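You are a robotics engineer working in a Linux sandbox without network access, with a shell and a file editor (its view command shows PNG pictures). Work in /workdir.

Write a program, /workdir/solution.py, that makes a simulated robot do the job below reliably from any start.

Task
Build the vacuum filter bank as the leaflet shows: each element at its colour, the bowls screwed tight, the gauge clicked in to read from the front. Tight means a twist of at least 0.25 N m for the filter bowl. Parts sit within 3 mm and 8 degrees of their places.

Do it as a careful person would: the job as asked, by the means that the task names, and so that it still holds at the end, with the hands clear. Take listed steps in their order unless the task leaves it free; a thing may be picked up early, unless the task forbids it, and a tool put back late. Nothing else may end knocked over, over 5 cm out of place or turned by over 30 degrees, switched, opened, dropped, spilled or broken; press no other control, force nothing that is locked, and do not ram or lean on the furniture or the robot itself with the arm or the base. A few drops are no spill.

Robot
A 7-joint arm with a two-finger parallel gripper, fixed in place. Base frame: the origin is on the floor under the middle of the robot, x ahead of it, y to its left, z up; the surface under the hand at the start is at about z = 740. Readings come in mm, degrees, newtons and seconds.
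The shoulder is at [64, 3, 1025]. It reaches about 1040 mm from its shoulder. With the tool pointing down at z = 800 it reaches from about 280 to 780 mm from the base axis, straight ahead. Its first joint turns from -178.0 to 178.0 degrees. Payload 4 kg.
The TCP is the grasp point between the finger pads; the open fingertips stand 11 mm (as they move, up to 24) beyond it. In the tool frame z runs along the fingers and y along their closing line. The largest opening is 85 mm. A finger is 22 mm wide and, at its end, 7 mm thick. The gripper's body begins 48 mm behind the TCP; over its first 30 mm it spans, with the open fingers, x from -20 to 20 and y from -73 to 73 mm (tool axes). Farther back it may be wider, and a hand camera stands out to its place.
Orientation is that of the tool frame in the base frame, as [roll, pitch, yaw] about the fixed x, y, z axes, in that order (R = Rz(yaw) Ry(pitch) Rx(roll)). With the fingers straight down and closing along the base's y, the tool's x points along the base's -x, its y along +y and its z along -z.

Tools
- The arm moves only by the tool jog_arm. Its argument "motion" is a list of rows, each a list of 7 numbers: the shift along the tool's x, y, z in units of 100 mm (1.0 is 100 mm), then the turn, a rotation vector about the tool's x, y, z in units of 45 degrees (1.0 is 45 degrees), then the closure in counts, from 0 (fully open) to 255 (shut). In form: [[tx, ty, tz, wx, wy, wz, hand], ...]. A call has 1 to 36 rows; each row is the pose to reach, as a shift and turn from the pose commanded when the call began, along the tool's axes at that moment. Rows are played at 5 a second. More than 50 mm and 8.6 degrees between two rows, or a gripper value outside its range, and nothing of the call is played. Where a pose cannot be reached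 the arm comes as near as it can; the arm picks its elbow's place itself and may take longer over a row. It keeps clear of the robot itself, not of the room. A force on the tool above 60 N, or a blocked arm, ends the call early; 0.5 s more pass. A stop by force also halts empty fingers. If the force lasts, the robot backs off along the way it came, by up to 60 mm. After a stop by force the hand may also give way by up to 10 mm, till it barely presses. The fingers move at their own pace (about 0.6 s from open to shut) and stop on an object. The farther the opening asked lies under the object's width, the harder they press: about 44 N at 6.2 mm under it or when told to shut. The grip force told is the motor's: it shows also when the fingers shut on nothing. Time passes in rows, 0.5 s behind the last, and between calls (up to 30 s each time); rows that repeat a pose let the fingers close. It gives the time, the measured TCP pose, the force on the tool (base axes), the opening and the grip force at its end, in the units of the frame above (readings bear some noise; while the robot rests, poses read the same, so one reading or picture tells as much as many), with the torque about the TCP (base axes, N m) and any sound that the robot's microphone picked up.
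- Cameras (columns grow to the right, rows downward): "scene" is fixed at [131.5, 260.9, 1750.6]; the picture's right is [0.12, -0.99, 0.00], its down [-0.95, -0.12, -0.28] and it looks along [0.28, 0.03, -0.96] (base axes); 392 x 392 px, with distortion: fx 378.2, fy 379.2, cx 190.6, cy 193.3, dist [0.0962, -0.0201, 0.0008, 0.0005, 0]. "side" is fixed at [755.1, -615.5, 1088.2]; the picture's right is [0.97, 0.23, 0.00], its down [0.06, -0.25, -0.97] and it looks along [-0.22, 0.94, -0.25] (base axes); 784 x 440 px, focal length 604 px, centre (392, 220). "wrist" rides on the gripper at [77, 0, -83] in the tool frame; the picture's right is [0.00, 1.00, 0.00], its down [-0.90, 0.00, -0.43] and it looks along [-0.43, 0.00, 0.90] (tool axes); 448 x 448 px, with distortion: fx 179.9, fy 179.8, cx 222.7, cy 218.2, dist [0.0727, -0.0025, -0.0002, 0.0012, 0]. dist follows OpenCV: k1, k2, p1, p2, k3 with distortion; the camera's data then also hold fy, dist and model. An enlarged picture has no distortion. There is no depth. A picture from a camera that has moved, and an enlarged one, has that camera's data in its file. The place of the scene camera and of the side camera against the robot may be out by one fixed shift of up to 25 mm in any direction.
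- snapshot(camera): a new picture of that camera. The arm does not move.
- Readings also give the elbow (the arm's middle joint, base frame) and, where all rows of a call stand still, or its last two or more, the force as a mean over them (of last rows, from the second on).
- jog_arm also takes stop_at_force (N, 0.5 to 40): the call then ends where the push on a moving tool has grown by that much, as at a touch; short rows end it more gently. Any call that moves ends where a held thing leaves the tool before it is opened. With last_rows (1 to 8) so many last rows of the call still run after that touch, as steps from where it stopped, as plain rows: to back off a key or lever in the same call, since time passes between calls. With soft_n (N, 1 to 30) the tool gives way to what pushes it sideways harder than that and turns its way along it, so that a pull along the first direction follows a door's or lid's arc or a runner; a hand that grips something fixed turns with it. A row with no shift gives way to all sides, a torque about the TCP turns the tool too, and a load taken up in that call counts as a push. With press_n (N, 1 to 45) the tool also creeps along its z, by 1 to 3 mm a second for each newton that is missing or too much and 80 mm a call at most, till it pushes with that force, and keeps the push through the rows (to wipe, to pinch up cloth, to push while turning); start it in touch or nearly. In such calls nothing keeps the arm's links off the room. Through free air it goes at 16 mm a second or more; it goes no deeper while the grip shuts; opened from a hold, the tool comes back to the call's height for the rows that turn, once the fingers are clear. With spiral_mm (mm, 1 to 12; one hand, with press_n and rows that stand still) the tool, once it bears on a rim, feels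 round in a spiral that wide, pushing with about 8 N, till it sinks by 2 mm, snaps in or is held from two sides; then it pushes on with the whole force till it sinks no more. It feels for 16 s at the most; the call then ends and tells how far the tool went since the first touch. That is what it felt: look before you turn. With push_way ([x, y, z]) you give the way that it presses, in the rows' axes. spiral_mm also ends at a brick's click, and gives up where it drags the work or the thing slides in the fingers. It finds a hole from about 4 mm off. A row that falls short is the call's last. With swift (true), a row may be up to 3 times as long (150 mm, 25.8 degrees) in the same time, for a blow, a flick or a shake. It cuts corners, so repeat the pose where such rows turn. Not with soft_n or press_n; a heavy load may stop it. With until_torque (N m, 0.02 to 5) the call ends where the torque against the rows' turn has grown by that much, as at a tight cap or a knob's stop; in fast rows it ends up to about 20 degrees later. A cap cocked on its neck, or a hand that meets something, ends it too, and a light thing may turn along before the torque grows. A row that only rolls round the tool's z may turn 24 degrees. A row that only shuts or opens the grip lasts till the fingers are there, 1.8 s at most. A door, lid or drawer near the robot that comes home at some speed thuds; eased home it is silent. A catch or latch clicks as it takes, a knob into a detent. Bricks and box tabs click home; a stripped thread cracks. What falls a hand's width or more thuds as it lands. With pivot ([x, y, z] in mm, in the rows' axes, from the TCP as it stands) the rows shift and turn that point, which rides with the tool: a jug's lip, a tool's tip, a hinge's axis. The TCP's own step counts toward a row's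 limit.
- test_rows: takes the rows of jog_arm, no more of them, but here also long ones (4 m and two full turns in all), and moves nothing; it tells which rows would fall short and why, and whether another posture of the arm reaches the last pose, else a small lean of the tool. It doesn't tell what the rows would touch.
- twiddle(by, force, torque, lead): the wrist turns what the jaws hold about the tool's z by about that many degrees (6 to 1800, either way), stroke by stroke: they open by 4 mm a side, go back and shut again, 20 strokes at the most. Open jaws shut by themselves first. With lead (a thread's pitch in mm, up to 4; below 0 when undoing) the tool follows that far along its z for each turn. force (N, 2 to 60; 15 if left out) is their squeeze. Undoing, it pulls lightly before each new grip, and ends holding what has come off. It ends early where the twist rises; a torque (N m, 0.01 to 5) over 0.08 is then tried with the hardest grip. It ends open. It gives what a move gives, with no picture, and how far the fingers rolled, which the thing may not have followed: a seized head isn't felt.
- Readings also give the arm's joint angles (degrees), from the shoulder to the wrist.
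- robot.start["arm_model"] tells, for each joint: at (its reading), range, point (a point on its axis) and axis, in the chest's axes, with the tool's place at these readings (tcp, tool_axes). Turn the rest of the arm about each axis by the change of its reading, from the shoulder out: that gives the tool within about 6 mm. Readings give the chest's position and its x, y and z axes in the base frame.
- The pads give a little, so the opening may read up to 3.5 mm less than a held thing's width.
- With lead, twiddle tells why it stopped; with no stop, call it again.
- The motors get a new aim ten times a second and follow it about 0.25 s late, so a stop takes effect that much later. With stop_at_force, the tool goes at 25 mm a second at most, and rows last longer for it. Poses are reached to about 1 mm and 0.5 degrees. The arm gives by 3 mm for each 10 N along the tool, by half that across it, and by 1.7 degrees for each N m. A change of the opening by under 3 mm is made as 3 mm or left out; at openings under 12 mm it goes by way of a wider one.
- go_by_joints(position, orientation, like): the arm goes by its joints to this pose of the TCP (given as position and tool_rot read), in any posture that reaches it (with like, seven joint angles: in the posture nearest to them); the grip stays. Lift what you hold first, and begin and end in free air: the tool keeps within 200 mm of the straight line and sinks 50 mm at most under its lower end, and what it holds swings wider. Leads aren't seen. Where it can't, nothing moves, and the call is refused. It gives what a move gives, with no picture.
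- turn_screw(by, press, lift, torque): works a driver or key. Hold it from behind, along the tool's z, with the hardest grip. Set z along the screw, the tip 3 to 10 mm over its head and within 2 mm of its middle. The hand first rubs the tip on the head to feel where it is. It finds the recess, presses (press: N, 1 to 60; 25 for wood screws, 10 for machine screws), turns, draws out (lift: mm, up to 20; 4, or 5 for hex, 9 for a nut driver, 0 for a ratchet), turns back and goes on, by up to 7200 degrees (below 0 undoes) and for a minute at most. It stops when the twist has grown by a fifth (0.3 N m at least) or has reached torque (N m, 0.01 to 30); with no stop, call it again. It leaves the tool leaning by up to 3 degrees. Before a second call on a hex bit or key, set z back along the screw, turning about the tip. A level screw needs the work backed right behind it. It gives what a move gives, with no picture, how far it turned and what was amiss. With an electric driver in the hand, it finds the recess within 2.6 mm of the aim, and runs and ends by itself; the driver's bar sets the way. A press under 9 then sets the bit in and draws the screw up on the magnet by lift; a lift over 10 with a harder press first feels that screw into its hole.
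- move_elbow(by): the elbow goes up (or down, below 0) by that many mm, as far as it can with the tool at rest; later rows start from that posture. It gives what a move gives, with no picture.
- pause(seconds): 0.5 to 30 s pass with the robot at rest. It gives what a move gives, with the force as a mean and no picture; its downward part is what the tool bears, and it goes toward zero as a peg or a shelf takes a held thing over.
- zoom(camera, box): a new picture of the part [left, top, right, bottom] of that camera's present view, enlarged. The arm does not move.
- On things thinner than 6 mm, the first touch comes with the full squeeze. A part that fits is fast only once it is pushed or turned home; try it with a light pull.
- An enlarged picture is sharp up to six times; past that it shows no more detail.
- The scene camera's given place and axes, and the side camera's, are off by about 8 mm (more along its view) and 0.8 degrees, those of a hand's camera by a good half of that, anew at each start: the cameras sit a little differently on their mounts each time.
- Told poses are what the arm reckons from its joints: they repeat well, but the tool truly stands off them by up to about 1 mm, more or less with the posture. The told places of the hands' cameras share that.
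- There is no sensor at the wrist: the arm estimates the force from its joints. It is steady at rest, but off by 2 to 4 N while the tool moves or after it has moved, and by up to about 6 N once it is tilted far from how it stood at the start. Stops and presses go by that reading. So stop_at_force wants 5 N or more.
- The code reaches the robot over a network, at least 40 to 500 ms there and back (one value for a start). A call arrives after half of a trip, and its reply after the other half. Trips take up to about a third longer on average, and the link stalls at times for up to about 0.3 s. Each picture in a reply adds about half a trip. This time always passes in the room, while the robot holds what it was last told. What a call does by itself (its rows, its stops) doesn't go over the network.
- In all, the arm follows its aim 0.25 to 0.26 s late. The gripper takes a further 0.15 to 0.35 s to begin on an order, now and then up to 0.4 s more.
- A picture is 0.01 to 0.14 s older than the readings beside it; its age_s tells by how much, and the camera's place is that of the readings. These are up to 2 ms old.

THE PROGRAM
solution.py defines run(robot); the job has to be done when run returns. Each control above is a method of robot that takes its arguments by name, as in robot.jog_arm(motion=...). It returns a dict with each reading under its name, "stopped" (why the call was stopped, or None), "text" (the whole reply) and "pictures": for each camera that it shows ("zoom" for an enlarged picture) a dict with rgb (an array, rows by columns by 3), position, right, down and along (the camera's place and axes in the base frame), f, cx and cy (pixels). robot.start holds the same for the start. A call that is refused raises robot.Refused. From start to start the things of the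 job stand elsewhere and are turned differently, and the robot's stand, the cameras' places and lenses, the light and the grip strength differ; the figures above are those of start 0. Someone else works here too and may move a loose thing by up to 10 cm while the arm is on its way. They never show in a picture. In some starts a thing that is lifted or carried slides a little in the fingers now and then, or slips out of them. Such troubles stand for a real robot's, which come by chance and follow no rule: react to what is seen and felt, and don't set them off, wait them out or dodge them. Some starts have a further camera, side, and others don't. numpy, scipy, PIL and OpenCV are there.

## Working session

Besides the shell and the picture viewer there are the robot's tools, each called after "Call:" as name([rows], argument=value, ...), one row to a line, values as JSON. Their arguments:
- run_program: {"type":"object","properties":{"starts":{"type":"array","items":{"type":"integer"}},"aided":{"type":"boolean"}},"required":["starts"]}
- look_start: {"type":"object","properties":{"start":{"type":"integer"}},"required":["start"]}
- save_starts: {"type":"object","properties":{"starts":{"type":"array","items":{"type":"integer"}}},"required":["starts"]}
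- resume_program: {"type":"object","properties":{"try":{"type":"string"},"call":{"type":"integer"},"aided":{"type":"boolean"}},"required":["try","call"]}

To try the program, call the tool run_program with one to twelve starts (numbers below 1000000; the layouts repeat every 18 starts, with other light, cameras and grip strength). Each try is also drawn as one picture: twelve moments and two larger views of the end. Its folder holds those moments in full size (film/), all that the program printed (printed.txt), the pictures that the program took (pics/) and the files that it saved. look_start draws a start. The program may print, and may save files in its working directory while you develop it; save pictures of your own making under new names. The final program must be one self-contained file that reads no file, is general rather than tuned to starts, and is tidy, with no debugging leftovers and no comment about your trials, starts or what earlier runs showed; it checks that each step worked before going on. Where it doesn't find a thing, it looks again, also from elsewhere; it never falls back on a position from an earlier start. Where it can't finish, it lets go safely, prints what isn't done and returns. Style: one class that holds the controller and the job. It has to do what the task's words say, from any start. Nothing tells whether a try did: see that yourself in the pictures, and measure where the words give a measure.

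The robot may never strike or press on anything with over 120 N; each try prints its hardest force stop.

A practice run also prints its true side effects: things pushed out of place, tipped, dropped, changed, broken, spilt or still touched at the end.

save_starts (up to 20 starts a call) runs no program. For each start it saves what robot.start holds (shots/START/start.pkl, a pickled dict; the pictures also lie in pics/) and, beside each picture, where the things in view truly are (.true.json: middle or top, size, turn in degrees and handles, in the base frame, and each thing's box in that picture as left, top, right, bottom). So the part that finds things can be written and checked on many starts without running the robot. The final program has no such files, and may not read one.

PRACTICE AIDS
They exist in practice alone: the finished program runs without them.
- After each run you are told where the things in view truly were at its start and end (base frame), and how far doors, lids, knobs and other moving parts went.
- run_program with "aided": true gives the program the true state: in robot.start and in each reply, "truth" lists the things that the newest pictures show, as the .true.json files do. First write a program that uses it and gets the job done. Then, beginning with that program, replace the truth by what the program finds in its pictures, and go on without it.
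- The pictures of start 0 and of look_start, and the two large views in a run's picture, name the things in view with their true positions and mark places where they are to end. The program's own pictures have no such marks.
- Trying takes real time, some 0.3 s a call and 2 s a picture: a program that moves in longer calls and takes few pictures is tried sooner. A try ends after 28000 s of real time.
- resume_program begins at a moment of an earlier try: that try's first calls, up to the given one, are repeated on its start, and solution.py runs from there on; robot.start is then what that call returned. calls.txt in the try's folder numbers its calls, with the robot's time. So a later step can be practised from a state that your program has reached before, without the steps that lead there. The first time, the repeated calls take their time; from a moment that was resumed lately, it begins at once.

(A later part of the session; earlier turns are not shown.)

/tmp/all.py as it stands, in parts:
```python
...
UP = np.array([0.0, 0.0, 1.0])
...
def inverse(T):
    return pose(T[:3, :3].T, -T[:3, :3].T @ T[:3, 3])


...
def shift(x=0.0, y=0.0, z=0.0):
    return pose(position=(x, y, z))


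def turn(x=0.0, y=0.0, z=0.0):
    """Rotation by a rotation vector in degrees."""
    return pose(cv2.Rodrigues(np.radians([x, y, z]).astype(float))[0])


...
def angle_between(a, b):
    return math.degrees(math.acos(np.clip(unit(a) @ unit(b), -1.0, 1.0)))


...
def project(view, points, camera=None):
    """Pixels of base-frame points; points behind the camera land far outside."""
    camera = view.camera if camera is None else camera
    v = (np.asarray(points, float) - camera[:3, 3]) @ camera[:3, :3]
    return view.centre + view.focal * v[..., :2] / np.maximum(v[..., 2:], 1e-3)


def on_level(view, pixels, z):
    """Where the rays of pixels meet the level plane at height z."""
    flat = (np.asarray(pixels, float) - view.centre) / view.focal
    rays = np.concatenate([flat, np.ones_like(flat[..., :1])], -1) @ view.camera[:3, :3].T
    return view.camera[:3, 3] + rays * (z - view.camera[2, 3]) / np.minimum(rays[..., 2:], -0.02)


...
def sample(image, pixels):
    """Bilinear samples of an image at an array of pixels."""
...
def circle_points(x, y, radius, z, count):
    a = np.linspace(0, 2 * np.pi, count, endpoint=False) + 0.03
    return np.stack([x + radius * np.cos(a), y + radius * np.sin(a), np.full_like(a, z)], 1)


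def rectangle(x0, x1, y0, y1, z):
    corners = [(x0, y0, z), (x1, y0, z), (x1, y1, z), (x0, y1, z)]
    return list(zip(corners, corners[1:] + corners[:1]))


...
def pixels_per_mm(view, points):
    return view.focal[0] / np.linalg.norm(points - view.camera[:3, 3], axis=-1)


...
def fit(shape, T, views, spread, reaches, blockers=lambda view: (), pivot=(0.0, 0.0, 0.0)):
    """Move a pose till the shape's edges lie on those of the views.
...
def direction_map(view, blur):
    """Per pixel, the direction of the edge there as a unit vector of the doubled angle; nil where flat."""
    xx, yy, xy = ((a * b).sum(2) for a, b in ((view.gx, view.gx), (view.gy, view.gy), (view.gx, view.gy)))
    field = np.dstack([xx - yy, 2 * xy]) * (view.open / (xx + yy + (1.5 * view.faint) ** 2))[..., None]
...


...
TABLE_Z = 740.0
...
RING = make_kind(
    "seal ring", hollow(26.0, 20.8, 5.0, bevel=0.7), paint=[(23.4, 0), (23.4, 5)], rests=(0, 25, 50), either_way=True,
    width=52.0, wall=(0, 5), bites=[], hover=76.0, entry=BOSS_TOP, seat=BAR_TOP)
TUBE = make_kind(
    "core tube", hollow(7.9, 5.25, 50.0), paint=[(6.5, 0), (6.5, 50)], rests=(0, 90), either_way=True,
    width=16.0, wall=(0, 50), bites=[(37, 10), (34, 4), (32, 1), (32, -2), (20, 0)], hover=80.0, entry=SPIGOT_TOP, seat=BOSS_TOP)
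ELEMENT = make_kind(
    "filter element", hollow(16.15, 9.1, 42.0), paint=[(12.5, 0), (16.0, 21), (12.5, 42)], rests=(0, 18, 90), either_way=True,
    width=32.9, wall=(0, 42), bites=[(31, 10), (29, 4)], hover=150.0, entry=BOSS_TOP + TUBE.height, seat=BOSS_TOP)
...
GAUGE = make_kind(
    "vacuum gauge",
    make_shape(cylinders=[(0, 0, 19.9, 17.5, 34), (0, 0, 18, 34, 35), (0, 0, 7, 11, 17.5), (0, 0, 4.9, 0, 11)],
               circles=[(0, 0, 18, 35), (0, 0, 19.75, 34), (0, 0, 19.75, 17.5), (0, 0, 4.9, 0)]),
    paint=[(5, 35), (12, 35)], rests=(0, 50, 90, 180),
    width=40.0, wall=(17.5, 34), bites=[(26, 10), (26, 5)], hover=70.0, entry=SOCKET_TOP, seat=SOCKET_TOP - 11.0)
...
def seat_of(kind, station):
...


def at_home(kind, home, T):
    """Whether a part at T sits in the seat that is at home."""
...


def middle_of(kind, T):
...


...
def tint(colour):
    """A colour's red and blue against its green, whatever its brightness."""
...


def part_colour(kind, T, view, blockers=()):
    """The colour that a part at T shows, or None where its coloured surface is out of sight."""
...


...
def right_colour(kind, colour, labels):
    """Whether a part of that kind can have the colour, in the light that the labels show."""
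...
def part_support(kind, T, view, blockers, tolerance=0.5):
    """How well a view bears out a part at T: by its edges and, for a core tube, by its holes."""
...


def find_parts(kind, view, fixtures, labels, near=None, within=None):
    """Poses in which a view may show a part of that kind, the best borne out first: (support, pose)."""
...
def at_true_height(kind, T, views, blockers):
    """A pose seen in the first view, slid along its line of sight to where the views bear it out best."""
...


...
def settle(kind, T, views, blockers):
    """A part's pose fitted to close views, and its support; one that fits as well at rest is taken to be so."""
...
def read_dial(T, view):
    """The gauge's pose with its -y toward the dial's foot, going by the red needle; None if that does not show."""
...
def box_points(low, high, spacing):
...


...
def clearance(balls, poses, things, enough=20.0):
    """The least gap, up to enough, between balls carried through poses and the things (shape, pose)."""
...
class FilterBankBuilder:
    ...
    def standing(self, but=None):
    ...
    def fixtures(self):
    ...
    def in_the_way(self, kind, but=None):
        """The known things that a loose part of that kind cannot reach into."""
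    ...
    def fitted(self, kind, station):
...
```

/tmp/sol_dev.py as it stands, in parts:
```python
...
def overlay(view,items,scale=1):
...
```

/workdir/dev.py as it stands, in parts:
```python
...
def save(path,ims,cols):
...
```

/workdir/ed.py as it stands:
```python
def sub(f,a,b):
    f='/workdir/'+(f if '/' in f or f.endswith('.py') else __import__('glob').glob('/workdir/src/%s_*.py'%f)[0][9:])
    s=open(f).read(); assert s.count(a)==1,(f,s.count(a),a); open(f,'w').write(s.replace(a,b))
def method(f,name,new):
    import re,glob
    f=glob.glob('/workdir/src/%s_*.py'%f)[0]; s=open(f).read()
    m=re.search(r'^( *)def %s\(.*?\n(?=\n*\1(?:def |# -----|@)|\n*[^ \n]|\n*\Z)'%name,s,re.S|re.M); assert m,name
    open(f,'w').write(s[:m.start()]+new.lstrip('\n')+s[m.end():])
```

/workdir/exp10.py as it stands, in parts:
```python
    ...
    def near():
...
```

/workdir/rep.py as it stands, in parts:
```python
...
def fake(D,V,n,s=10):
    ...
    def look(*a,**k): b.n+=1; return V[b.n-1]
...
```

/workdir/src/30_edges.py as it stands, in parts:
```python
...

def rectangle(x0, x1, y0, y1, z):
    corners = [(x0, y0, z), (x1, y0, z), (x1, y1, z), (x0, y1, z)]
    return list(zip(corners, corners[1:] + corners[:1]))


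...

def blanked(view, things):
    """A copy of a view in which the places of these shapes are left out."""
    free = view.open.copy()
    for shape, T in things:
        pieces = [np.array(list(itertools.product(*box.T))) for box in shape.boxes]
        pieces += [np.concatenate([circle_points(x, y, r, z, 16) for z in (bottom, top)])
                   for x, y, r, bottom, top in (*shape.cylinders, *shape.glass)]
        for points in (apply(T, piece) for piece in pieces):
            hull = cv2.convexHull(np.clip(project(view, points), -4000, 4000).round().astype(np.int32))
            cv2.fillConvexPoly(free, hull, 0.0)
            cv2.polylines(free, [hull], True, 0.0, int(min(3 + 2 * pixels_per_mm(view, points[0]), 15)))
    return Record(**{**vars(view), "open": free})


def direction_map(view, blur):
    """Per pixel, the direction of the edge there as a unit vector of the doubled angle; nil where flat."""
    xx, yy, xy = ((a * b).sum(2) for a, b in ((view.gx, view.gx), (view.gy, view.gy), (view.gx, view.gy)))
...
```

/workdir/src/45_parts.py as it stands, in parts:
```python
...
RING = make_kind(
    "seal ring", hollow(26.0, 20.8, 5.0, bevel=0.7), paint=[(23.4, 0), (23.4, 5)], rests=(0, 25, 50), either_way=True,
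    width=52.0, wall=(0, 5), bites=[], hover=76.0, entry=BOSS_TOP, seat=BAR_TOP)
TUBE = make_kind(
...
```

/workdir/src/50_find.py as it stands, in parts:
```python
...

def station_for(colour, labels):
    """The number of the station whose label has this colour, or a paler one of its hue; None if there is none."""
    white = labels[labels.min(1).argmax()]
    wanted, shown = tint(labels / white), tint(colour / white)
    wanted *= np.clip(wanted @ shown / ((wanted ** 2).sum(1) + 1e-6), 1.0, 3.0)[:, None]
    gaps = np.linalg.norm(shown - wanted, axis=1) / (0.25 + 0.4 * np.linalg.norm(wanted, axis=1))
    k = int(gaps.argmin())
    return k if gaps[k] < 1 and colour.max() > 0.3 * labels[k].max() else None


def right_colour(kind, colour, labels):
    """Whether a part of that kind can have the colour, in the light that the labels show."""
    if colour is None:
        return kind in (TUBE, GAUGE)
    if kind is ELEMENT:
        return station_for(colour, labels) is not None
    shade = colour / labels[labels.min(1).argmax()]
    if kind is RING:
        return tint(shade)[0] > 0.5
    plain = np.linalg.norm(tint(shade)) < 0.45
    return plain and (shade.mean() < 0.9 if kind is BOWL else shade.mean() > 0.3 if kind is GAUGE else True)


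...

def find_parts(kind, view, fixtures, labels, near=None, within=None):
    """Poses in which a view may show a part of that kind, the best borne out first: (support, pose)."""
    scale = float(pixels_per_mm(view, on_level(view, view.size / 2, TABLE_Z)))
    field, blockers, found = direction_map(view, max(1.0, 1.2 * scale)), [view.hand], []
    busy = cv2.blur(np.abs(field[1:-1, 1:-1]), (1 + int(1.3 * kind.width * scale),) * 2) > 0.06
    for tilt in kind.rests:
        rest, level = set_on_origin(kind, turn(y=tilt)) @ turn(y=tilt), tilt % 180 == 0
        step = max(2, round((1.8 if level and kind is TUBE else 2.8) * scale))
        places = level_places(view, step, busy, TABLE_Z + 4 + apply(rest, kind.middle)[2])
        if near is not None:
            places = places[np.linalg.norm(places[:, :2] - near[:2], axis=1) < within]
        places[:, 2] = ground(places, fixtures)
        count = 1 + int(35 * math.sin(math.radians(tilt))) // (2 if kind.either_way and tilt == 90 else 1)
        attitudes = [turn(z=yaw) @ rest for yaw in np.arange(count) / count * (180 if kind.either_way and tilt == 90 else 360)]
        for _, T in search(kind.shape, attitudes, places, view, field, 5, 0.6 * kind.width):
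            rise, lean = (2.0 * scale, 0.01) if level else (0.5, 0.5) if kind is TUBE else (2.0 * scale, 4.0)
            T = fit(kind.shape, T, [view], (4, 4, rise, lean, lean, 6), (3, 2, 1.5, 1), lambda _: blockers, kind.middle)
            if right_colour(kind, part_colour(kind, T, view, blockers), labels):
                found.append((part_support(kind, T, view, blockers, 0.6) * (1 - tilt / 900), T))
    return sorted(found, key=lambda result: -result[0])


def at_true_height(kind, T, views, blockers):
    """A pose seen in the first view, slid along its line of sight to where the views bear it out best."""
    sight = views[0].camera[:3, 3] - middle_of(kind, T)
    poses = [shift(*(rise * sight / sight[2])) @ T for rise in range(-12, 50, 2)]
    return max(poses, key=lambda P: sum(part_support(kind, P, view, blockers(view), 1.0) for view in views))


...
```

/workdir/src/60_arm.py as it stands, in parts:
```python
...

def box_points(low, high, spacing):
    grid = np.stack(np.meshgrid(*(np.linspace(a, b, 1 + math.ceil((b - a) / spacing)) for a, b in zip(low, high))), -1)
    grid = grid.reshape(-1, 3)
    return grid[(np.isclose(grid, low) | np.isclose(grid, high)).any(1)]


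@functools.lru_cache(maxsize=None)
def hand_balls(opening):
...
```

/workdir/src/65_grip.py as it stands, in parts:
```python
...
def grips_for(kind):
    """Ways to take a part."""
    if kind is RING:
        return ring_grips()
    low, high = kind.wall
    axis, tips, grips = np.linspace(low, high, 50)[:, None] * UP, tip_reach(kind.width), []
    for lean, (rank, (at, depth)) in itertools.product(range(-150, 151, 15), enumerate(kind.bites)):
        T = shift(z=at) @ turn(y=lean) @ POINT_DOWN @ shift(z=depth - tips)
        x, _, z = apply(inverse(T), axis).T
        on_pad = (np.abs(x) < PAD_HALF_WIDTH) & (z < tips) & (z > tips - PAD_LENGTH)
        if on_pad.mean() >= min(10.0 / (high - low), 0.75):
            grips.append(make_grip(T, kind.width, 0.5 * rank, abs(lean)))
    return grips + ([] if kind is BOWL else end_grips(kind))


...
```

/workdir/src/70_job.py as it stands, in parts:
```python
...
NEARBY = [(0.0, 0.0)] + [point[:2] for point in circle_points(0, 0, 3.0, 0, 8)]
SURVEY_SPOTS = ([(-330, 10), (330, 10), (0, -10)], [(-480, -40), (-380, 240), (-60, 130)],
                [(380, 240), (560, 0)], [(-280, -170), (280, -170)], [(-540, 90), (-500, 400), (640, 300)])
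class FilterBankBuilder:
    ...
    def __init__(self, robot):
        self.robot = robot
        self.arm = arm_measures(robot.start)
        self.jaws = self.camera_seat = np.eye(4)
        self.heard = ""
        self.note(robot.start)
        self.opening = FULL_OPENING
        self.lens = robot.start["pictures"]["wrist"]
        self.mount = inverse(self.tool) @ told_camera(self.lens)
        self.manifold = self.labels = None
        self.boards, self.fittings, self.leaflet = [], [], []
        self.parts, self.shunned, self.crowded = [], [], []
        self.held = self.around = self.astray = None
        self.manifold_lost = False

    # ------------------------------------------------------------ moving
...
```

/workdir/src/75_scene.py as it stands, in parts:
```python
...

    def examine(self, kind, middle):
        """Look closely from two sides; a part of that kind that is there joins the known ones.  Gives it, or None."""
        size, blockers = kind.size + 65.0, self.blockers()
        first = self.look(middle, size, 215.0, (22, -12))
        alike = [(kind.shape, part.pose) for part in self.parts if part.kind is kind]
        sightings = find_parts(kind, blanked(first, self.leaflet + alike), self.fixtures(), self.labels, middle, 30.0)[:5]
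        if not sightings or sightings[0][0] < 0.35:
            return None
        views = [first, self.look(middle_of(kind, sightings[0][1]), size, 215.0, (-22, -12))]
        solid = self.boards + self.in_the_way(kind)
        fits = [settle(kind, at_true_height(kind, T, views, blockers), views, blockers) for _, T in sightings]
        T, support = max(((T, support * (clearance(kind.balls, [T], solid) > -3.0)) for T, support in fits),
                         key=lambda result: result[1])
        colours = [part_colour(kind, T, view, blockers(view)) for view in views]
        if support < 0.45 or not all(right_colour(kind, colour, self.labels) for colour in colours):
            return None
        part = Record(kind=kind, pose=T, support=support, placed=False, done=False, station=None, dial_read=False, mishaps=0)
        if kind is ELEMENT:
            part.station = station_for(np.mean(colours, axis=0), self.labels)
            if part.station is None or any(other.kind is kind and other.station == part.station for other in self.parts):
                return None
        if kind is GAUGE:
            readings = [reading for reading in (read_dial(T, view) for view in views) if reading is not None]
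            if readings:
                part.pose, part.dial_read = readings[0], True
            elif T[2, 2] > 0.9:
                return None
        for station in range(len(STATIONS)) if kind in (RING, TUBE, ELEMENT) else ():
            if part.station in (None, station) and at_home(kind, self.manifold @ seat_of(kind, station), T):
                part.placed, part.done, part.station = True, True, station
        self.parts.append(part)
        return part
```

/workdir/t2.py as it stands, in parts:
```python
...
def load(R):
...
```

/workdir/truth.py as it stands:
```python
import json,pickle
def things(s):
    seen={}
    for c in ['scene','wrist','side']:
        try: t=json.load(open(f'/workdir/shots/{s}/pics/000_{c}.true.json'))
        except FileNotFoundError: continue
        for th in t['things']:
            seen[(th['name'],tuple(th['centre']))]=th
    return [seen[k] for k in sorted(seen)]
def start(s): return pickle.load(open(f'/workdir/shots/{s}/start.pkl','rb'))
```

```bash
cd /workdir && cat > /tmp/e2.py <<'EOF'
exec(open('/workdir/ed.py').read())
method('30','blanked','''
def blanked(view, things):
    """A copy of a view in which the places of these shapes are left out."""
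    free = view.open.copy()
    for shape, T in things:
        pieces = [box_points(low, high, 40.0) for low, high in shape.boxes]
        pieces += [np.concatenate([circle_points(x, y, r, z, 16) for z in (bottom, top)])
                   for x, y, r, bottom, top in (*shape.cylinders, *shape.glass)]
        for points in (apply(T, piece) for piece in pieces):
            points = points[apply(inverse(view.camera), points)[:, 2] > 20.0]
            if len(points):
                hull = cv2.convexHull(project(view, points).round().astype(np.int32))
                cv2.fillConvexPoly(free, hull, 0.0)
                cv2.polylines(free, [hull], True, 0.0, int(min(3 + 2 * pixels_per_mm(view, points.mean(0)), 15)))
    return Record(**{**vars(view), "open": free})
''')
bp='''def box_points(low, high, spacing):
    grid = np.stack(np.meshgrid(*(np.linspace(a, b, 1 + math.ceil((b - a) / spacing)) for a, b in zip(low, high))), -1)
    grid = grid.reshape(-1, 3)
    return grid[(np.isclose(grid, low) | np.isclose(grid, high)).any(1)]


'''
sub('60',bp,'')
sub('30','def rectangle(',bp+'def rectangle(')
sub('45','''paint=[(23.4, 0), (23.4, 5)], rests=(0, 25, 50), either_way=True,
    width''','''paint=[(23.4, 0), (26, 2.5), (23.4, 5)], rests=(0, 25, 50, 70, 90),
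    either_way=True, width''')
sub('50','''def find_parts(kind, view, fixtures, labels, near=None, within=None):''','''def find_parts(kind, view, fixtures, labels, blockers=(), near=None, within=None):''')
sub('50','''    field, blockers, found = direction_map(view, max(1.0, 1.2 * scale)), [view.hand], []
    busy = cv2.blur(np.abs(field[1:-1, 1:-1]), (1 + int(1.3 * kind.width * scale),) * 2) > 0.06
''','''    field, blockers, found = direction_map(view, max(1.0, 1.2 * scale)), [view.hand, *blockers], []
    signs = 4.0 * view.open * is_red(view.rgb + 5.0, labels) if kind is RING else np.abs(field[1:-1, 1:-1])
    busy = cv2.blur(signs, (1 + int(1.3 * kind.width * scale),) * 2) > 0.06
''')
sub('50','''    shade = colour / labels[labels.min(1).argmax()]
    if kind is RING:
        return tint(shade)[0] > 0.5
''','''    if kind is RING:
        return is_red(colour, labels)
    shade = colour / white_of(labels)
''')
sub('50','''    white = labels[labels.min(1).argmax()]
''','''    white = white_of(labels)
''')
sub('50','''def station_for(''','''def white_of(labels):
    return labels[labels.min(1).argmax()]


def is_red(colour, labels):
    return tint(colour / white_of(labels))[..., 0] > 0.5


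def station_for(''')
method('75','examine','''
    def examine(self, kind, middle):
        """Look closely from two sides; a part of that kind that is there joins the known ones.  Gives it, or None."""
        def sightings(view):
            alike = [(kind.shape, part.pose) for part in self.parts if part.kind is kind]
            found = find_parts(kind, blanked(view, self.leaflet + alike), self.fixtures(), self.labels, self.standing(),
                               middle, 30.0)
            return [T for _, T in found[:5]] if found and found[0][0] > 0.3 else []

        size, leans = kind.size + 65.0, VANTAGES[self.vain_searches % len(VANTAGES)]
        first = self.look(middle, size, 215.0, leans[0])
        poses = sightings(first)
        second = self.look(middle_of(kind, poses[0]) if poses else middle, size, 215.0, leans[1])
        return self.admit(kind, poses, [first, second]) or self.admit(kind, sightings(second), [second, first])

    def admit(self, kind, poses, views):
        """Make a known part of the one of these poses, seen in the first view, that both views bear out; else None."""
        blockers, solid = self.blockers(), self.boards + self.in_the_way(kind)
        fits = [settle(kind, at_true_height(kind, T, views, blockers), views, blockers) for T in poses]
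        fits = [(support, T) for T, support in fits if support > 0.45 and clearance(kind.balls, [T], solid) > -3.0]
        if not fits:
            return None
        support, T = max(fits, key=lambda result: result[0])
        colours = [part_colour(kind, T, view, blockers(view)) for view in views]
        if not all(right_colour(kind, colour, self.labels) for colour in colours):
            return None
        part = Record(kind=kind, pose=T, support=support, placed=False, done=False, station=None, dial_read=False, mishaps=0)
        if kind is ELEMENT:
            part.station = station_for(np.mean(colours, axis=0), self.labels)
            if part.station is None or any(other.kind is kind and other.station == part.station for other in self.parts):
                return None
        if kind is GAUGE:
            readings = [reading for reading in (read_dial(T, view) for view in views) if reading is not None]
            if readings:
                part.pose, part.dial_read = readings[0], True
            elif T[2, 2] > 0.9:
                return None
        for station in range(len(STATIONS)) if kind in (RING, TUBE, ELEMENT) else ():
            home = self.manifold @ seat_of(kind, station)
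            on_boss = kind is RING and np.linalg.norm((middle_of(kind, T) - home[:3, 3])[:2]) < 17.0
            if part.station in (None, station) and not self.fitted(kind, station) and (on_boss or at_home(kind, home, T)):
                part.placed, part.done, part.station = True, at_home(kind, home, T), station
        self.parts.append(part)
        return part
''')
sub('70','''SURVEY_SPOTS = (''','''VANTAGES = (((22, -12), (-22, -12)), ((-12, -32), (14, 6)), ((28, -25), (-14, 6)))
SURVEY_SPOTS = (''')
sub('70','''        self.manifold_lost = False
''','''        self.manifold_lost, self.vain_searches = False, 0
''')
EOF
python3 /tmp/e2.py; cat > /tmp/ex.py <<'EOF'
exec(open('/workdir/rep.py').read())
ims=[]
def trial(R,n,kind,mid,wide=False):
    D,V=load(R); b=fake(D,V,n); v=V[n]; t=time.time()
    alike=[(kind.shape,p.pose) for p in b.parts if p.kind is kind and (p.placed or kind is not RING)]
    bl=blanked(v,b.leaflet+alike)
    S=find_parts(kind,bl,b.fixtures(),b.labels,[] if kind is RING else b.standing(),*(() if wide else (np.array(mid,float),30.0)))
    print(R,n,'%.1fs'%(time.time()-t))
    for s,T in S[:4]: print('  %.2f'%s,middle_of(kind,T).round(1),round(angle_between(T[:3,2],UP)))
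    im=overlay(v,[(kind.shape,T) for s,T in S[:1]],1); im[bl.open<.5]//=2; ims.append(im)
trial('045_start66',42,TUBE,(415,706,762))
trial('045_start69',57,TUBE,(257,558,771))
trial('045_start65',58,RING,(394,259,774))
trial('045_start65',59,RING,0,True)
trial('045_start65',60,RING,0,True)
trial('045_start65',44,RING,0,True)
trial('044_start49',57,RING,0,True)
trial('045_start49',79,RING,0,True)
save('/workdir/v/a.png',ims,4)
EOF
python3 /tmp/ex.py
```

```text
045_start66 42 0.3s
  1.00 [414.4 706.1 765.8] 0
  0.19 [428.  708.3 759.5] 0
  0.10 [418.9 724.2 748. ] 90
  0.09 [426.9 696.7 764.2] 0
045_start69 57 0.3s
  1.09 [256.8 558.4 771.6] 0
  0.66 [283.  536.8 779.7] 0
  0.13 [272.5 533.  773.9] 0
  0.08 [266.3 570.3 755.9] 90
045_start65 58 0.5s
  0.51 [392.3 256.  772.8] 47
  0.32 [393.2 256.9 772.7] 73
045_start65 59 0.6s
045_start65 60 0.6s
  0.49 [393.3 259.5 773.2] 90
  0.24 [391.9 257.2 773.4] 74
045_start65 44 1.3s
  0.79 [382.  405.6 758.8] 30
  0.79 [382.  405.2 760.5] 0
  0.79 [381.4 235.2 761.2] 13
  0.79 [381.9 406.6 755.9] 22
044_start49 57 1.6s
  0.45 [191.8 561.4 751.6] 0
  0.43 [170.3 586.6 774.5] 68
  0.38 [193.6 560.2 756.6] 22
  0.36 [187.5 566.5 761. ] 21
045_start49 79 0.6s
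  0.80 [518.3 387.1 783. ] 24
  0.80 [518.2 387.1 782.5] 23
  0.76 [518.7 387.3 782.6] 17
  0.75 [518.1 387.  780.7] 17
```

View /workdir/v/a.png

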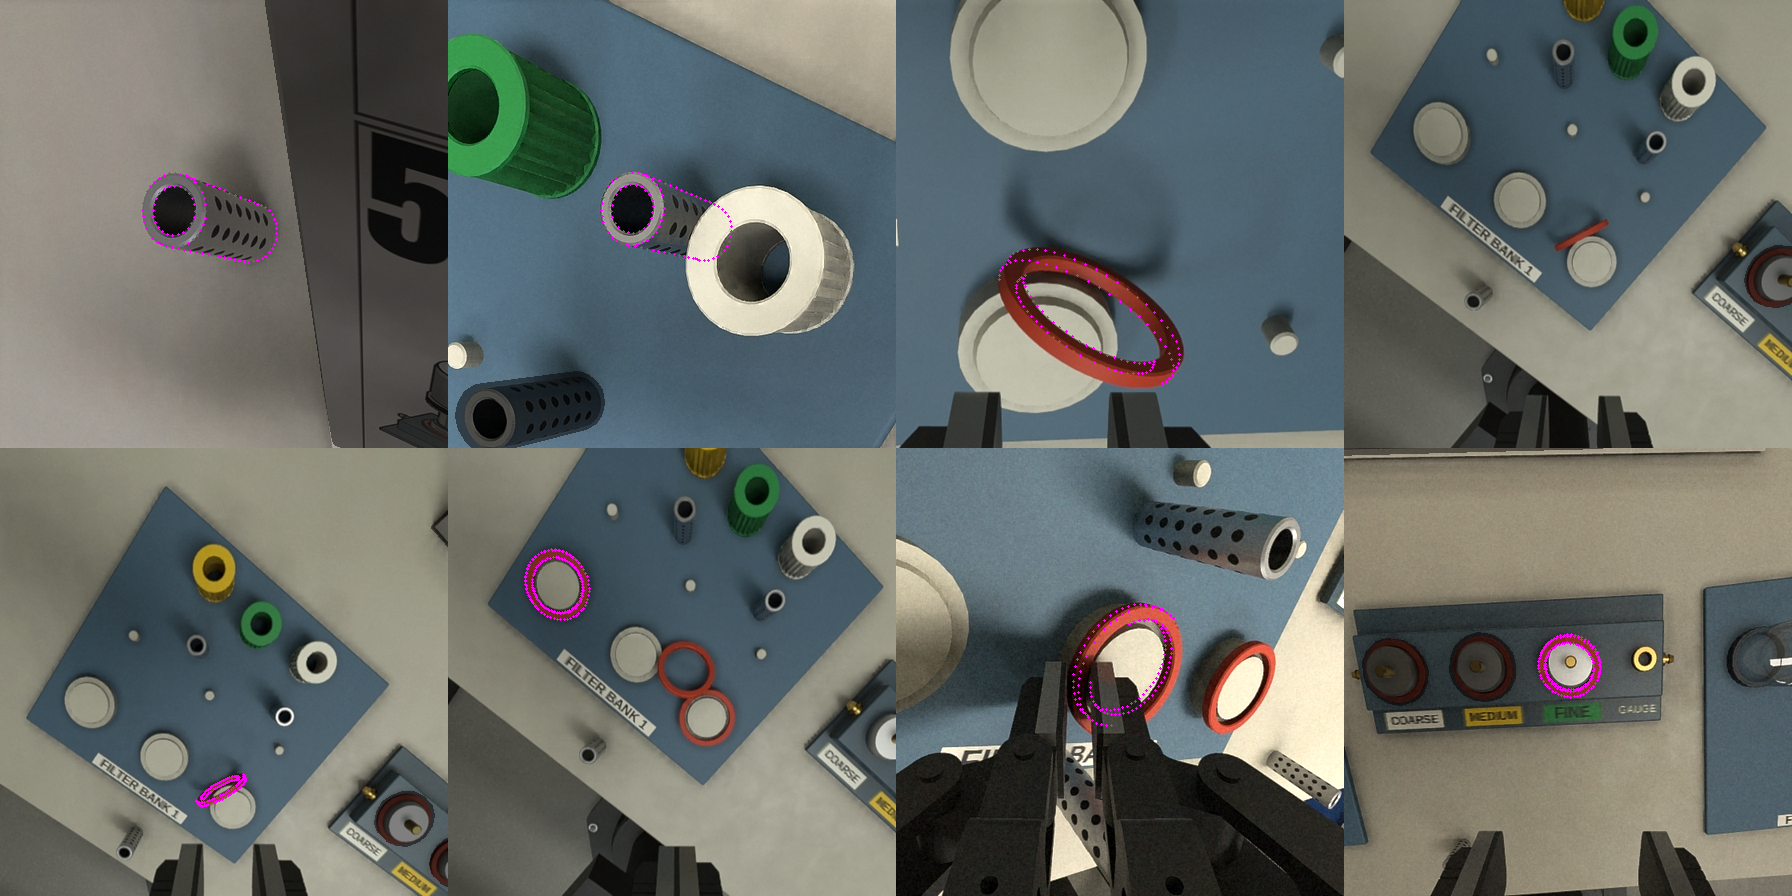

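```bash
cd /workdir && cat > /tmp/ex.py <<'EOF'
exec(open('/workdir/rep.py').read())
ims=[]
D,V=load('045_start65'); b=fake(D,V,58)
T=find_parts(RING,V[60],b.fixtures(),b.labels,[],np.array([393,259,770.]),20)[0][1]
T=fit(RING.shape,T,[V[58],V[59],V[60]],(3,3,3,8,8,8),(4,3,2,1.5,1,.7),lambda v:[v.hand],RING.middle)
print(middle_of(RING,T),T[:3,2])
for n in (58,59,60):
    v=V[n]; print(part_support(RING,T,v,[v.hand]),part_colour(RING,T,v,[v.hand]),is_red(part_colour(RING,T,v,[v.hand]),b.labels), is_red(v.rgb+5,b.labels).sum())
    c=project(v,middle_of(RING,T)).astype(int); im=overlay(v,[(RING.shape,T)],4 if n>58 else 2); s=4 if n>58 else 2
    im=np.pad(im,((300,300),(300,300),(0,0)))[c[1]*s+76:c[1]*s+524,c[0]*s+76:c[0]*s+524]; ims.append(im)
    ims.append(np.repeat(np.clip(tint((v.rgb+5)/white_of(b.labels))[...,:1]*200,0,255),3,2).astype(np.uint8))
save('/workdir/v/a.png',ims,3)
EOF
python3 /tmp/ex.py
```

```text
[393.31315682 259.59549268 774.63052798] [ 0.40994502  0.91209321 -0.00557248]
0.8261801738942858 [63.63965  23.618164 16.114258] True 9917
0.31145183831717554 [80.92969  49.78125  42.993164] False 1052
0.5181929186316364 [68.21924  35.774414 31.577148] True 1464
```

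View /workdir/v/a.png

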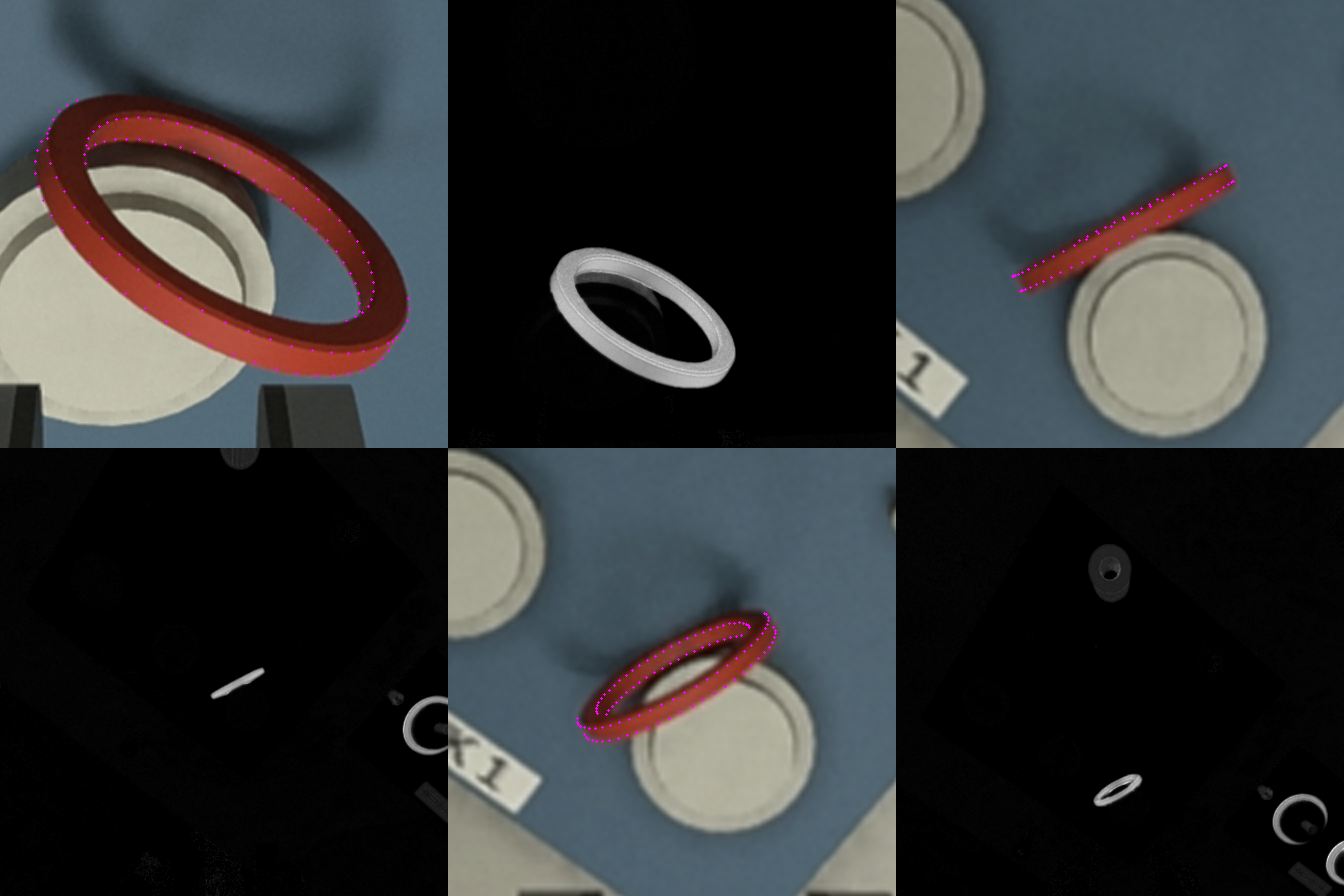

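```bash
cd /workdir && cat > /tmp/e3.py <<'EOF'
exec(open('/workdir/ed.py').read())
sub('45','''paint=[(23.4, 0), (26, 2.5), (23.4, 5)], rests=(0, 25, 50, 70, 90),
    either_way=True, width''','''paint=[(23.4, 2.5)], rests=(), either_way=True,
    width''')
sub('50','''    signs = 4.0 * view.open * is_red(view.rgb + 5.0, labels) if kind is RING else np.abs(field[1:-1, 1:-1])
    busy = cv2.blur(signs, (1 + int(1.3 * kind.width * scale),) * 2) > 0.06
''','''    busy = cv2.blur(np.abs(field[1:-1, 1:-1]), (1 + int(1.3 * kind.width * scale),) * 2) > 0.06
''')
sub('50','''    if kind is RING:
        return is_red(colour, labels)
''','')
sub('50','''        return kind in (TUBE, GAUGE)
''','''        return kind in (RING, TUBE, GAUGE)
''')
sub('50','''def is_red(colour, labels):
    return tint(colour / white_of(labels))[..., 0] > 0.5


''','')
sub('50','''def at_true_height(''','''def red_of(view, labels):
    """Where a view shows the red that only the rings have."""
    return view.open * (tint((view.rgb + 5.0) / white_of(labels))[..., 0] > 0.5)


def red_patches(view, labels):
    """The places where a wide view shows about as much red as a ring has: (support, point)."""
    stats = cv2.connectedComponentsWithStats(red_of(view, labels).astype(np.uint8))[2][1:]
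    points = on_level(view, stats[:, :2] + stats[:, 2:4] / 2, TABLE_Z + 20.0)
    areas = stats[:, 4] / pixels_per_mm(view, points) ** 2
    return [(min(area, 800.0) / 400.0, point) for area, point in zip(areas, points) if 100.0 < area < 2600.0]


def find_ring(views, labels, near):
    """The pose near a point in which a ring's wall runs best through the red of the views, and the share of red."""
    reds = [(view, red_of(view, labels), float(pixels_per_mm(view, near))) for view in views]
    wall = RING.paint[::2] - RING.middle
    centre, across, heights = np.array([*near[:2], TABLE_Z + 36.0]), np.arange(-6, 7), np.arange(-8, 9)
    attitudes = [turn(z=yaw) @ turn(y=tilt) for tilt in range(0, 91, 15)
                 for yaw in np.linspace(0, 360, 1 + int(23 * math.sin(math.radians(tilt))), endpoint=False)]
    for step in (4.5, 2.0, 0.8):
        centres = centre + step * np.array(list(itertools.product(across, across, heights)))
        blurred = [(view, cv2.GaussianBlur(red, (0, 0), (1.2 + 0.25 * step) * scale)) for view, red, scale in reds]
        scores = np.array([np.mean([sample(red, project(view, centres[:, None] + apply(attitude, wall))).mean(1)
                                    for view, red in blurred], axis=0) for attitude in attitudes])
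        k, at = np.unravel_index(scores.argmax(), scores.shape)
        centre, attitude, across, heights = centres[at], attitudes[k], np.arange(-2, 3), np.arange(-3, 4)
        attitudes = [attitude @ turn(step * x, step * y) for x in range(-3, 4) for y in range(-3, 4)]
    return shift(*centre) @ attitude @ shift(*-RING.middle), float(scores.max())


def at_true_height(''')
sub('50','''    plain = np.linalg.norm(tint(shade)) < 0.45
''','''    plain = kind is RING or np.linalg.norm(tint(shade)) < 0.45
''')
EOF
python3 /tmp/e3.py; cat > /tmp/ex.py <<'EOF'
exec(open('/workdir/rep.py').read())
import re
for R in sys.argv[1:]:
    D,V=load(R)
    for l in open('/workdir/runs/%s/log.txt'%R):
        m=re.match(r'\[ *\d+ c\d+ #(\d+)\] examine (seal ring) \[(.*?)\] -> \(\[(.*?)\], .tilt., ([\d.]+), ([\d.]+)',l)
        if not m: continue
        n=int(m[1]); mid=np.array([float(x) for x in m[3].split()]); old=np.array(eval(m[4]))
        b=fake(D,V,n-1); views=[V[n-1],V[n]]; t=time.time()
        alike=[(RING.shape,p.pose) for p in b.parts if p.kind is RING]
        T,s=find_ring([blanked(v,b.leaflet+alike) for v in views],b.labels,mid+(9,-7,0)); t=time.time()-t
        P,sp=settle(RING,T,views,b.blockers())
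        print(R,n,'%.2f'%s,(middle_of(RING,T)-old).round(1),'tilt %.0f'%angle_between(T[:3,2],UP),'|',(middle_of(RING,P)-old).round(1),'tilt %.1f was %s'%(angle_between(P[:3,2],UP),m[5]),'%.2f was %s'%(sp,m[6]),'%.1fs'%t,flush=True)
D,V=load('045_start65'); b=fake(D,V,58)
for pair in ((58,59),(58,60),(59,60)):
    views=[V[n] for n in pair]; T,s=find_ring(views,b.labels,np.array([385,265,760.])); P,sp=settle(RING,T,views,b.blockers())
    print(s,middle_of(RING,T).round(1),T[:3,2].round(2),middle_of(RING,P).round(1),P[:3,2].round(2),sp)
for n in (44,59,60): print([(round(s,2),p.round()) for s,p in red_patches(V[n],b.labels)])
EOF
python3 /tmp/ex.py 045_start49 045_start65 044_start52 044_start47 042_start30
```

```text
045_start49 16 0.97 [ 0.   0.4 -0.5] tilt 2 | [ 0.   0.1 -0. ] tilt 0.0 was 0.0 0.87 was 0.87 0.5s
045_start49 18 0.97 [-0.4  0.5 -0.5] tilt 2 | [ 0.  0. -0.] tilt 0.0 was 0.0 0.86 was 0.86 0.4s
045_start49 20 0.97 [-0.4  0.5 -0.5] tilt 2 | [-0. -0. -0.] tilt 0.0 was 0.0 0.88 was 0.88 0.4s
045_start49 65 0.97 [0.2 0.1 0.1] tilt 20 | [-0.  0. -0.] tilt 19.6 was 19.6 0.86 was 0.87 0.4s
045_start49 81 0.97 [-0.2 -0.2  0.6] tilt 25 | [-0.  0. -0.] tilt 24.1 was 24.0 0.85 was 0.86 0.4s
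045_start49 85 0.97 [-0.2 -0.1  0.2] tilt 25 | [-0.  0.  0.] tilt 23.7 was 23.7 0.86 was 0.86 0.4s
045_start49 89 0.97 [-0.3  0.   0.2] tilt 24 | [0. 0. 0.] tilt 23.8 was 23.8 0.86 was 0.87 0.4s
045_start49 93 0.96 [-0.3 -0.3  1.3] tilt 18 | [ 0. -0.  0.] tilt 19.8 was 19.7 0.86 was 0.86 0.4s
045_start49 96 0.95 [-0.4  0.3  1.1] tilt 18 | [-0.  -0.  -0.1] tilt 20.8 was 20.2 0.86 was 0.87 0.4s
045_start65 15 0.97 [ 0.2 -0.2  0.3] tilt 0 | [0. 0. 0.] tilt 0.0 was 0.0 0.93 was 0.94 0.4s
045_start65 17 0.97 [ 0.3 -0.2 -0.5] tilt 0 | [-0. -0. -0.] tilt 0.0 was 0.0 0.92 was 0.92 0.4s
045_start65 19 0.97 [ 0.  -0.1 -0.1] tilt 0 | [ 0. -0.  0.] tilt 0.0 was 0.0 0.94 was 0.94 0.4s
045_start65 46 0.90 [ 0.6  0.9 -0.4] tilt 28 | [-0.  0.  0.] tilt 27.3 was 27.3 0.88 was 0.88 0.4s
044_start52 14 0.97 [-0.3  0.5  1.2] tilt 0 | [-0.2  0.5  1.3] tilt 0.6 was 0.0 0.92 was 0.94 0.5s
044_start52 16 0.97 [-0.7  0.5  1.2] tilt 0 | [-0.4  0.4  1.3] tilt 1.1 was 0.0 0.93 was 0.94 0.4s
044_start52 18 0.98 [-0.1  0.   0.1] tilt 0 | [ 0. -0. -0.] tilt 0.6 was 0.6 0.94 was 0.94 0.4s
044_start52 56 0.97 [ 0.3 -0.1 -0.2] tilt 1 | [-0. -0.  0.] tilt 0.7 was 0.7 0.93 was 0.93 0.4s
044_start47 15 0.97 [ 0.1 -0.2  0.3] tilt 0 | [-0.  0. -0.] tilt 0.0 was 0.0 0.90 was 0.9 0.5s
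044_start47 17 0.97 [ 0.1 -0.1 -0.5] tilt 0 | [ 0.  0. -0.] tilt 0.0 was 0.0 0.90 was 0.91 0.4s
044_start47 19 0.97 [-0.3 -0.2  0.3] tilt 0 | [-0.  0. -0.] tilt 0.0 was 0.0 0.91 was 0.92 0.4s
044_start47 45 0.97 [-0.1  0.1  0.4] tilt 12 | [ 0. -0.  0.] tilt 12.4 was 12.4 0.91 was 0.9 0.4s
042_start30 14 0.97 [-0.1  0.  -0.5] tilt 0 | [ 0.  0. -0.] tilt 0.0 was 0.0 0.90 was 0.88 0.4s
042_start30 16 0.97 [0.3 0.  0. ] tilt 0 | [ 0. -0. -0.] tilt 0.0 was 0.0 0.90 was 0.88 0.4s
042_start30 18 0.97 [-0.4 -0.1  0.3] tilt 0 | [-0. -0. -0.] tilt 0.0 was 0.0 0.90 was 0.88 0.4s
042_start30 53 0.97 [-0.3  0.1  0.2] tilt 18 | [ 0. -0.  0.] tilt 18.1 was 18.1 0.92 was 0.92 0.4s
0.9533413648605347 [394.  258.5 773.2] [-0.4  -0.92  0.03] [393.3 259.5 774.6] [-0.41 -0.91  0.01] 0.5361228555527294
0.9520103931427002 [393.2 259.3 774.8] [ 0.4   0.92 -0.03] [393.3 259.8 774.7] [0.41 0.91 0.  ] 0.6667046179462526
0.9399127960205078 [393.5 258.5 772.3] [-0.4  -0.92  0.03] [393.  259.5 772.7] [0.42 0.91 0.01] 0.4384942287678613
[(2.0, array([383., 405., 760.])), (2.0, array([392., 257., 760.]))]
[(np.float64(0.91), array([394., 258., 760.])), (np.float64(1.91), array([477.,  96., 760.]))]
[(np.float64(1.51), array([390., 255., 760.])), (np.float64(1.66), array([479.,  90., 760.])), (np.float64(1.28), array([466.,  24., 760.]))]
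```

```bash
cd /workdir && python3 - <<'EOF'
import re,glob,collections
C=collections.defaultdict(list)
for f in sorted(glob.glob('runs/04[1-5]_start*/log.txt')):
    for l in open(f):
        m=re.match(r'\[ *\d+ c\d+ #(\d+)\] examine (.*?) \[(.*?)\] -> \(\[(.*?)\], .tilt., ([\d.]+), ([\d.]+)',l)
        if m: C[m[2]].append((round(eval(m[4])[2],1),round(float(m[5])),f[5:17]))
for k,v in C.items():
    c=collections.Counter((z,t) for z,t,_ in v); print(k,len(v),sorted(c.items(),key=lambda a:a[0][::-1]))
EOF
```

```text
seal ring 155 [((758.4, 0), 1), ((758.7, 0), 2), ((759.6, 0), 1), ((760.5, 0), 139), ((761.6, 1), 2), ((761.9, 1), 1), ((755.9, 12), 1), ((757.8, 18), 1), ((757.9, 20), 1), ((780.0, 20), 1), ((780.2, 20), 1), ((781.5, 24), 2), ((781.9, 24), 1), ((762.1, 27), 1)]
core tube 189 [((763.0, 0), 1), ((763.1, 0), 1), ((765.0, 0), 87), ((770.7, 0), 1), ((770.8, 0), 2), ((770.9, 0), 1), ((771.0, 0), 1), ((771.3, 0), 1), ((771.4, 0), 1), ((771.5, 0), 3), ((771.6, 0), 4), ((771.7, 0), 6), ((771.8, 0), 2), ((771.9, 0), 2), ((773.0, 0), 58), ((771.5, 1), 1), ((771.8, 1), 1), ((756.5, 81), 1), ((747.1, 89), 1), ((757.6, 89), 1), ((760.0, 89), 1), ((746.4, 90), 1), ((746.5, 90), 1), ((747.9, 90), 9), ((755.0, 90), 1)]
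filter element 229 [((761.0, 0), 17), ((767.1, 0), 2), ((767.2, 0), 1), ((769.0, 0), 198), ((767.0, 1), 1), ((764.4, 18), 1), ((764.9, 18), 1), ((765.0, 18), 1), ((765.1, 18), 1), ((765.2, 18), 1), ((759.6, 78), 1), ((760.1, 78), 1), ((756.1, 90), 2), ((756.4, 90), 1)]
filter bowl 278 [((782.2, 0), 213), ((773.6, 89), 1), ((771.5, 91), 1), ((772.3, 91), 1), ((772.4, 91), 2), ((772.5, 91), 4), ((772.6, 91), 3), ((772.7, 91), 3), ((772.9, 91), 1), ((773.0, 91), 6), ((773.1, 91), 4), ((773.2, 91), 4), ((773.3, 91), 2), ((773.4, 91), 3), ((773.8, 91), 1), ((772.2, 92), 1), ((772.4, 92), 1), ((772.5, 92), 1), ((772.7, 92), 3), ((772.8, 92), 2), ((772.9, 92), 3), ((773.0, 92), 2), ((773.1, 92), 4), ((773.2, 92), 3), ((773.3, 92), 7), ((773.8, 92), 2)]
vacuum gauge 79 [((765.5, 0), 23), ((767.9, 0), 1), ((768.0, 0), 1), ((768.1, 0), 1), ((768.3, 0), 1), ((768.4, 0), 5), ((768.5, 0), 5), ((768.6, 0), 6), ((768.7, 0), 3), ((768.8, 0), 8), ((768.9, 0), 5), ((769.0, 0), 5), ((769.1, 0), 3), ((769.2, 0), 3), ((769.4, 0), 1), ((761.3, 50), 1), ((761.7, 50), 1), ((762.1, 50), 1), ((767.4, 92), 1), ((767.8, 92), 1), ((768.0, 92), 2), ((768.1, 92), 1)]
```

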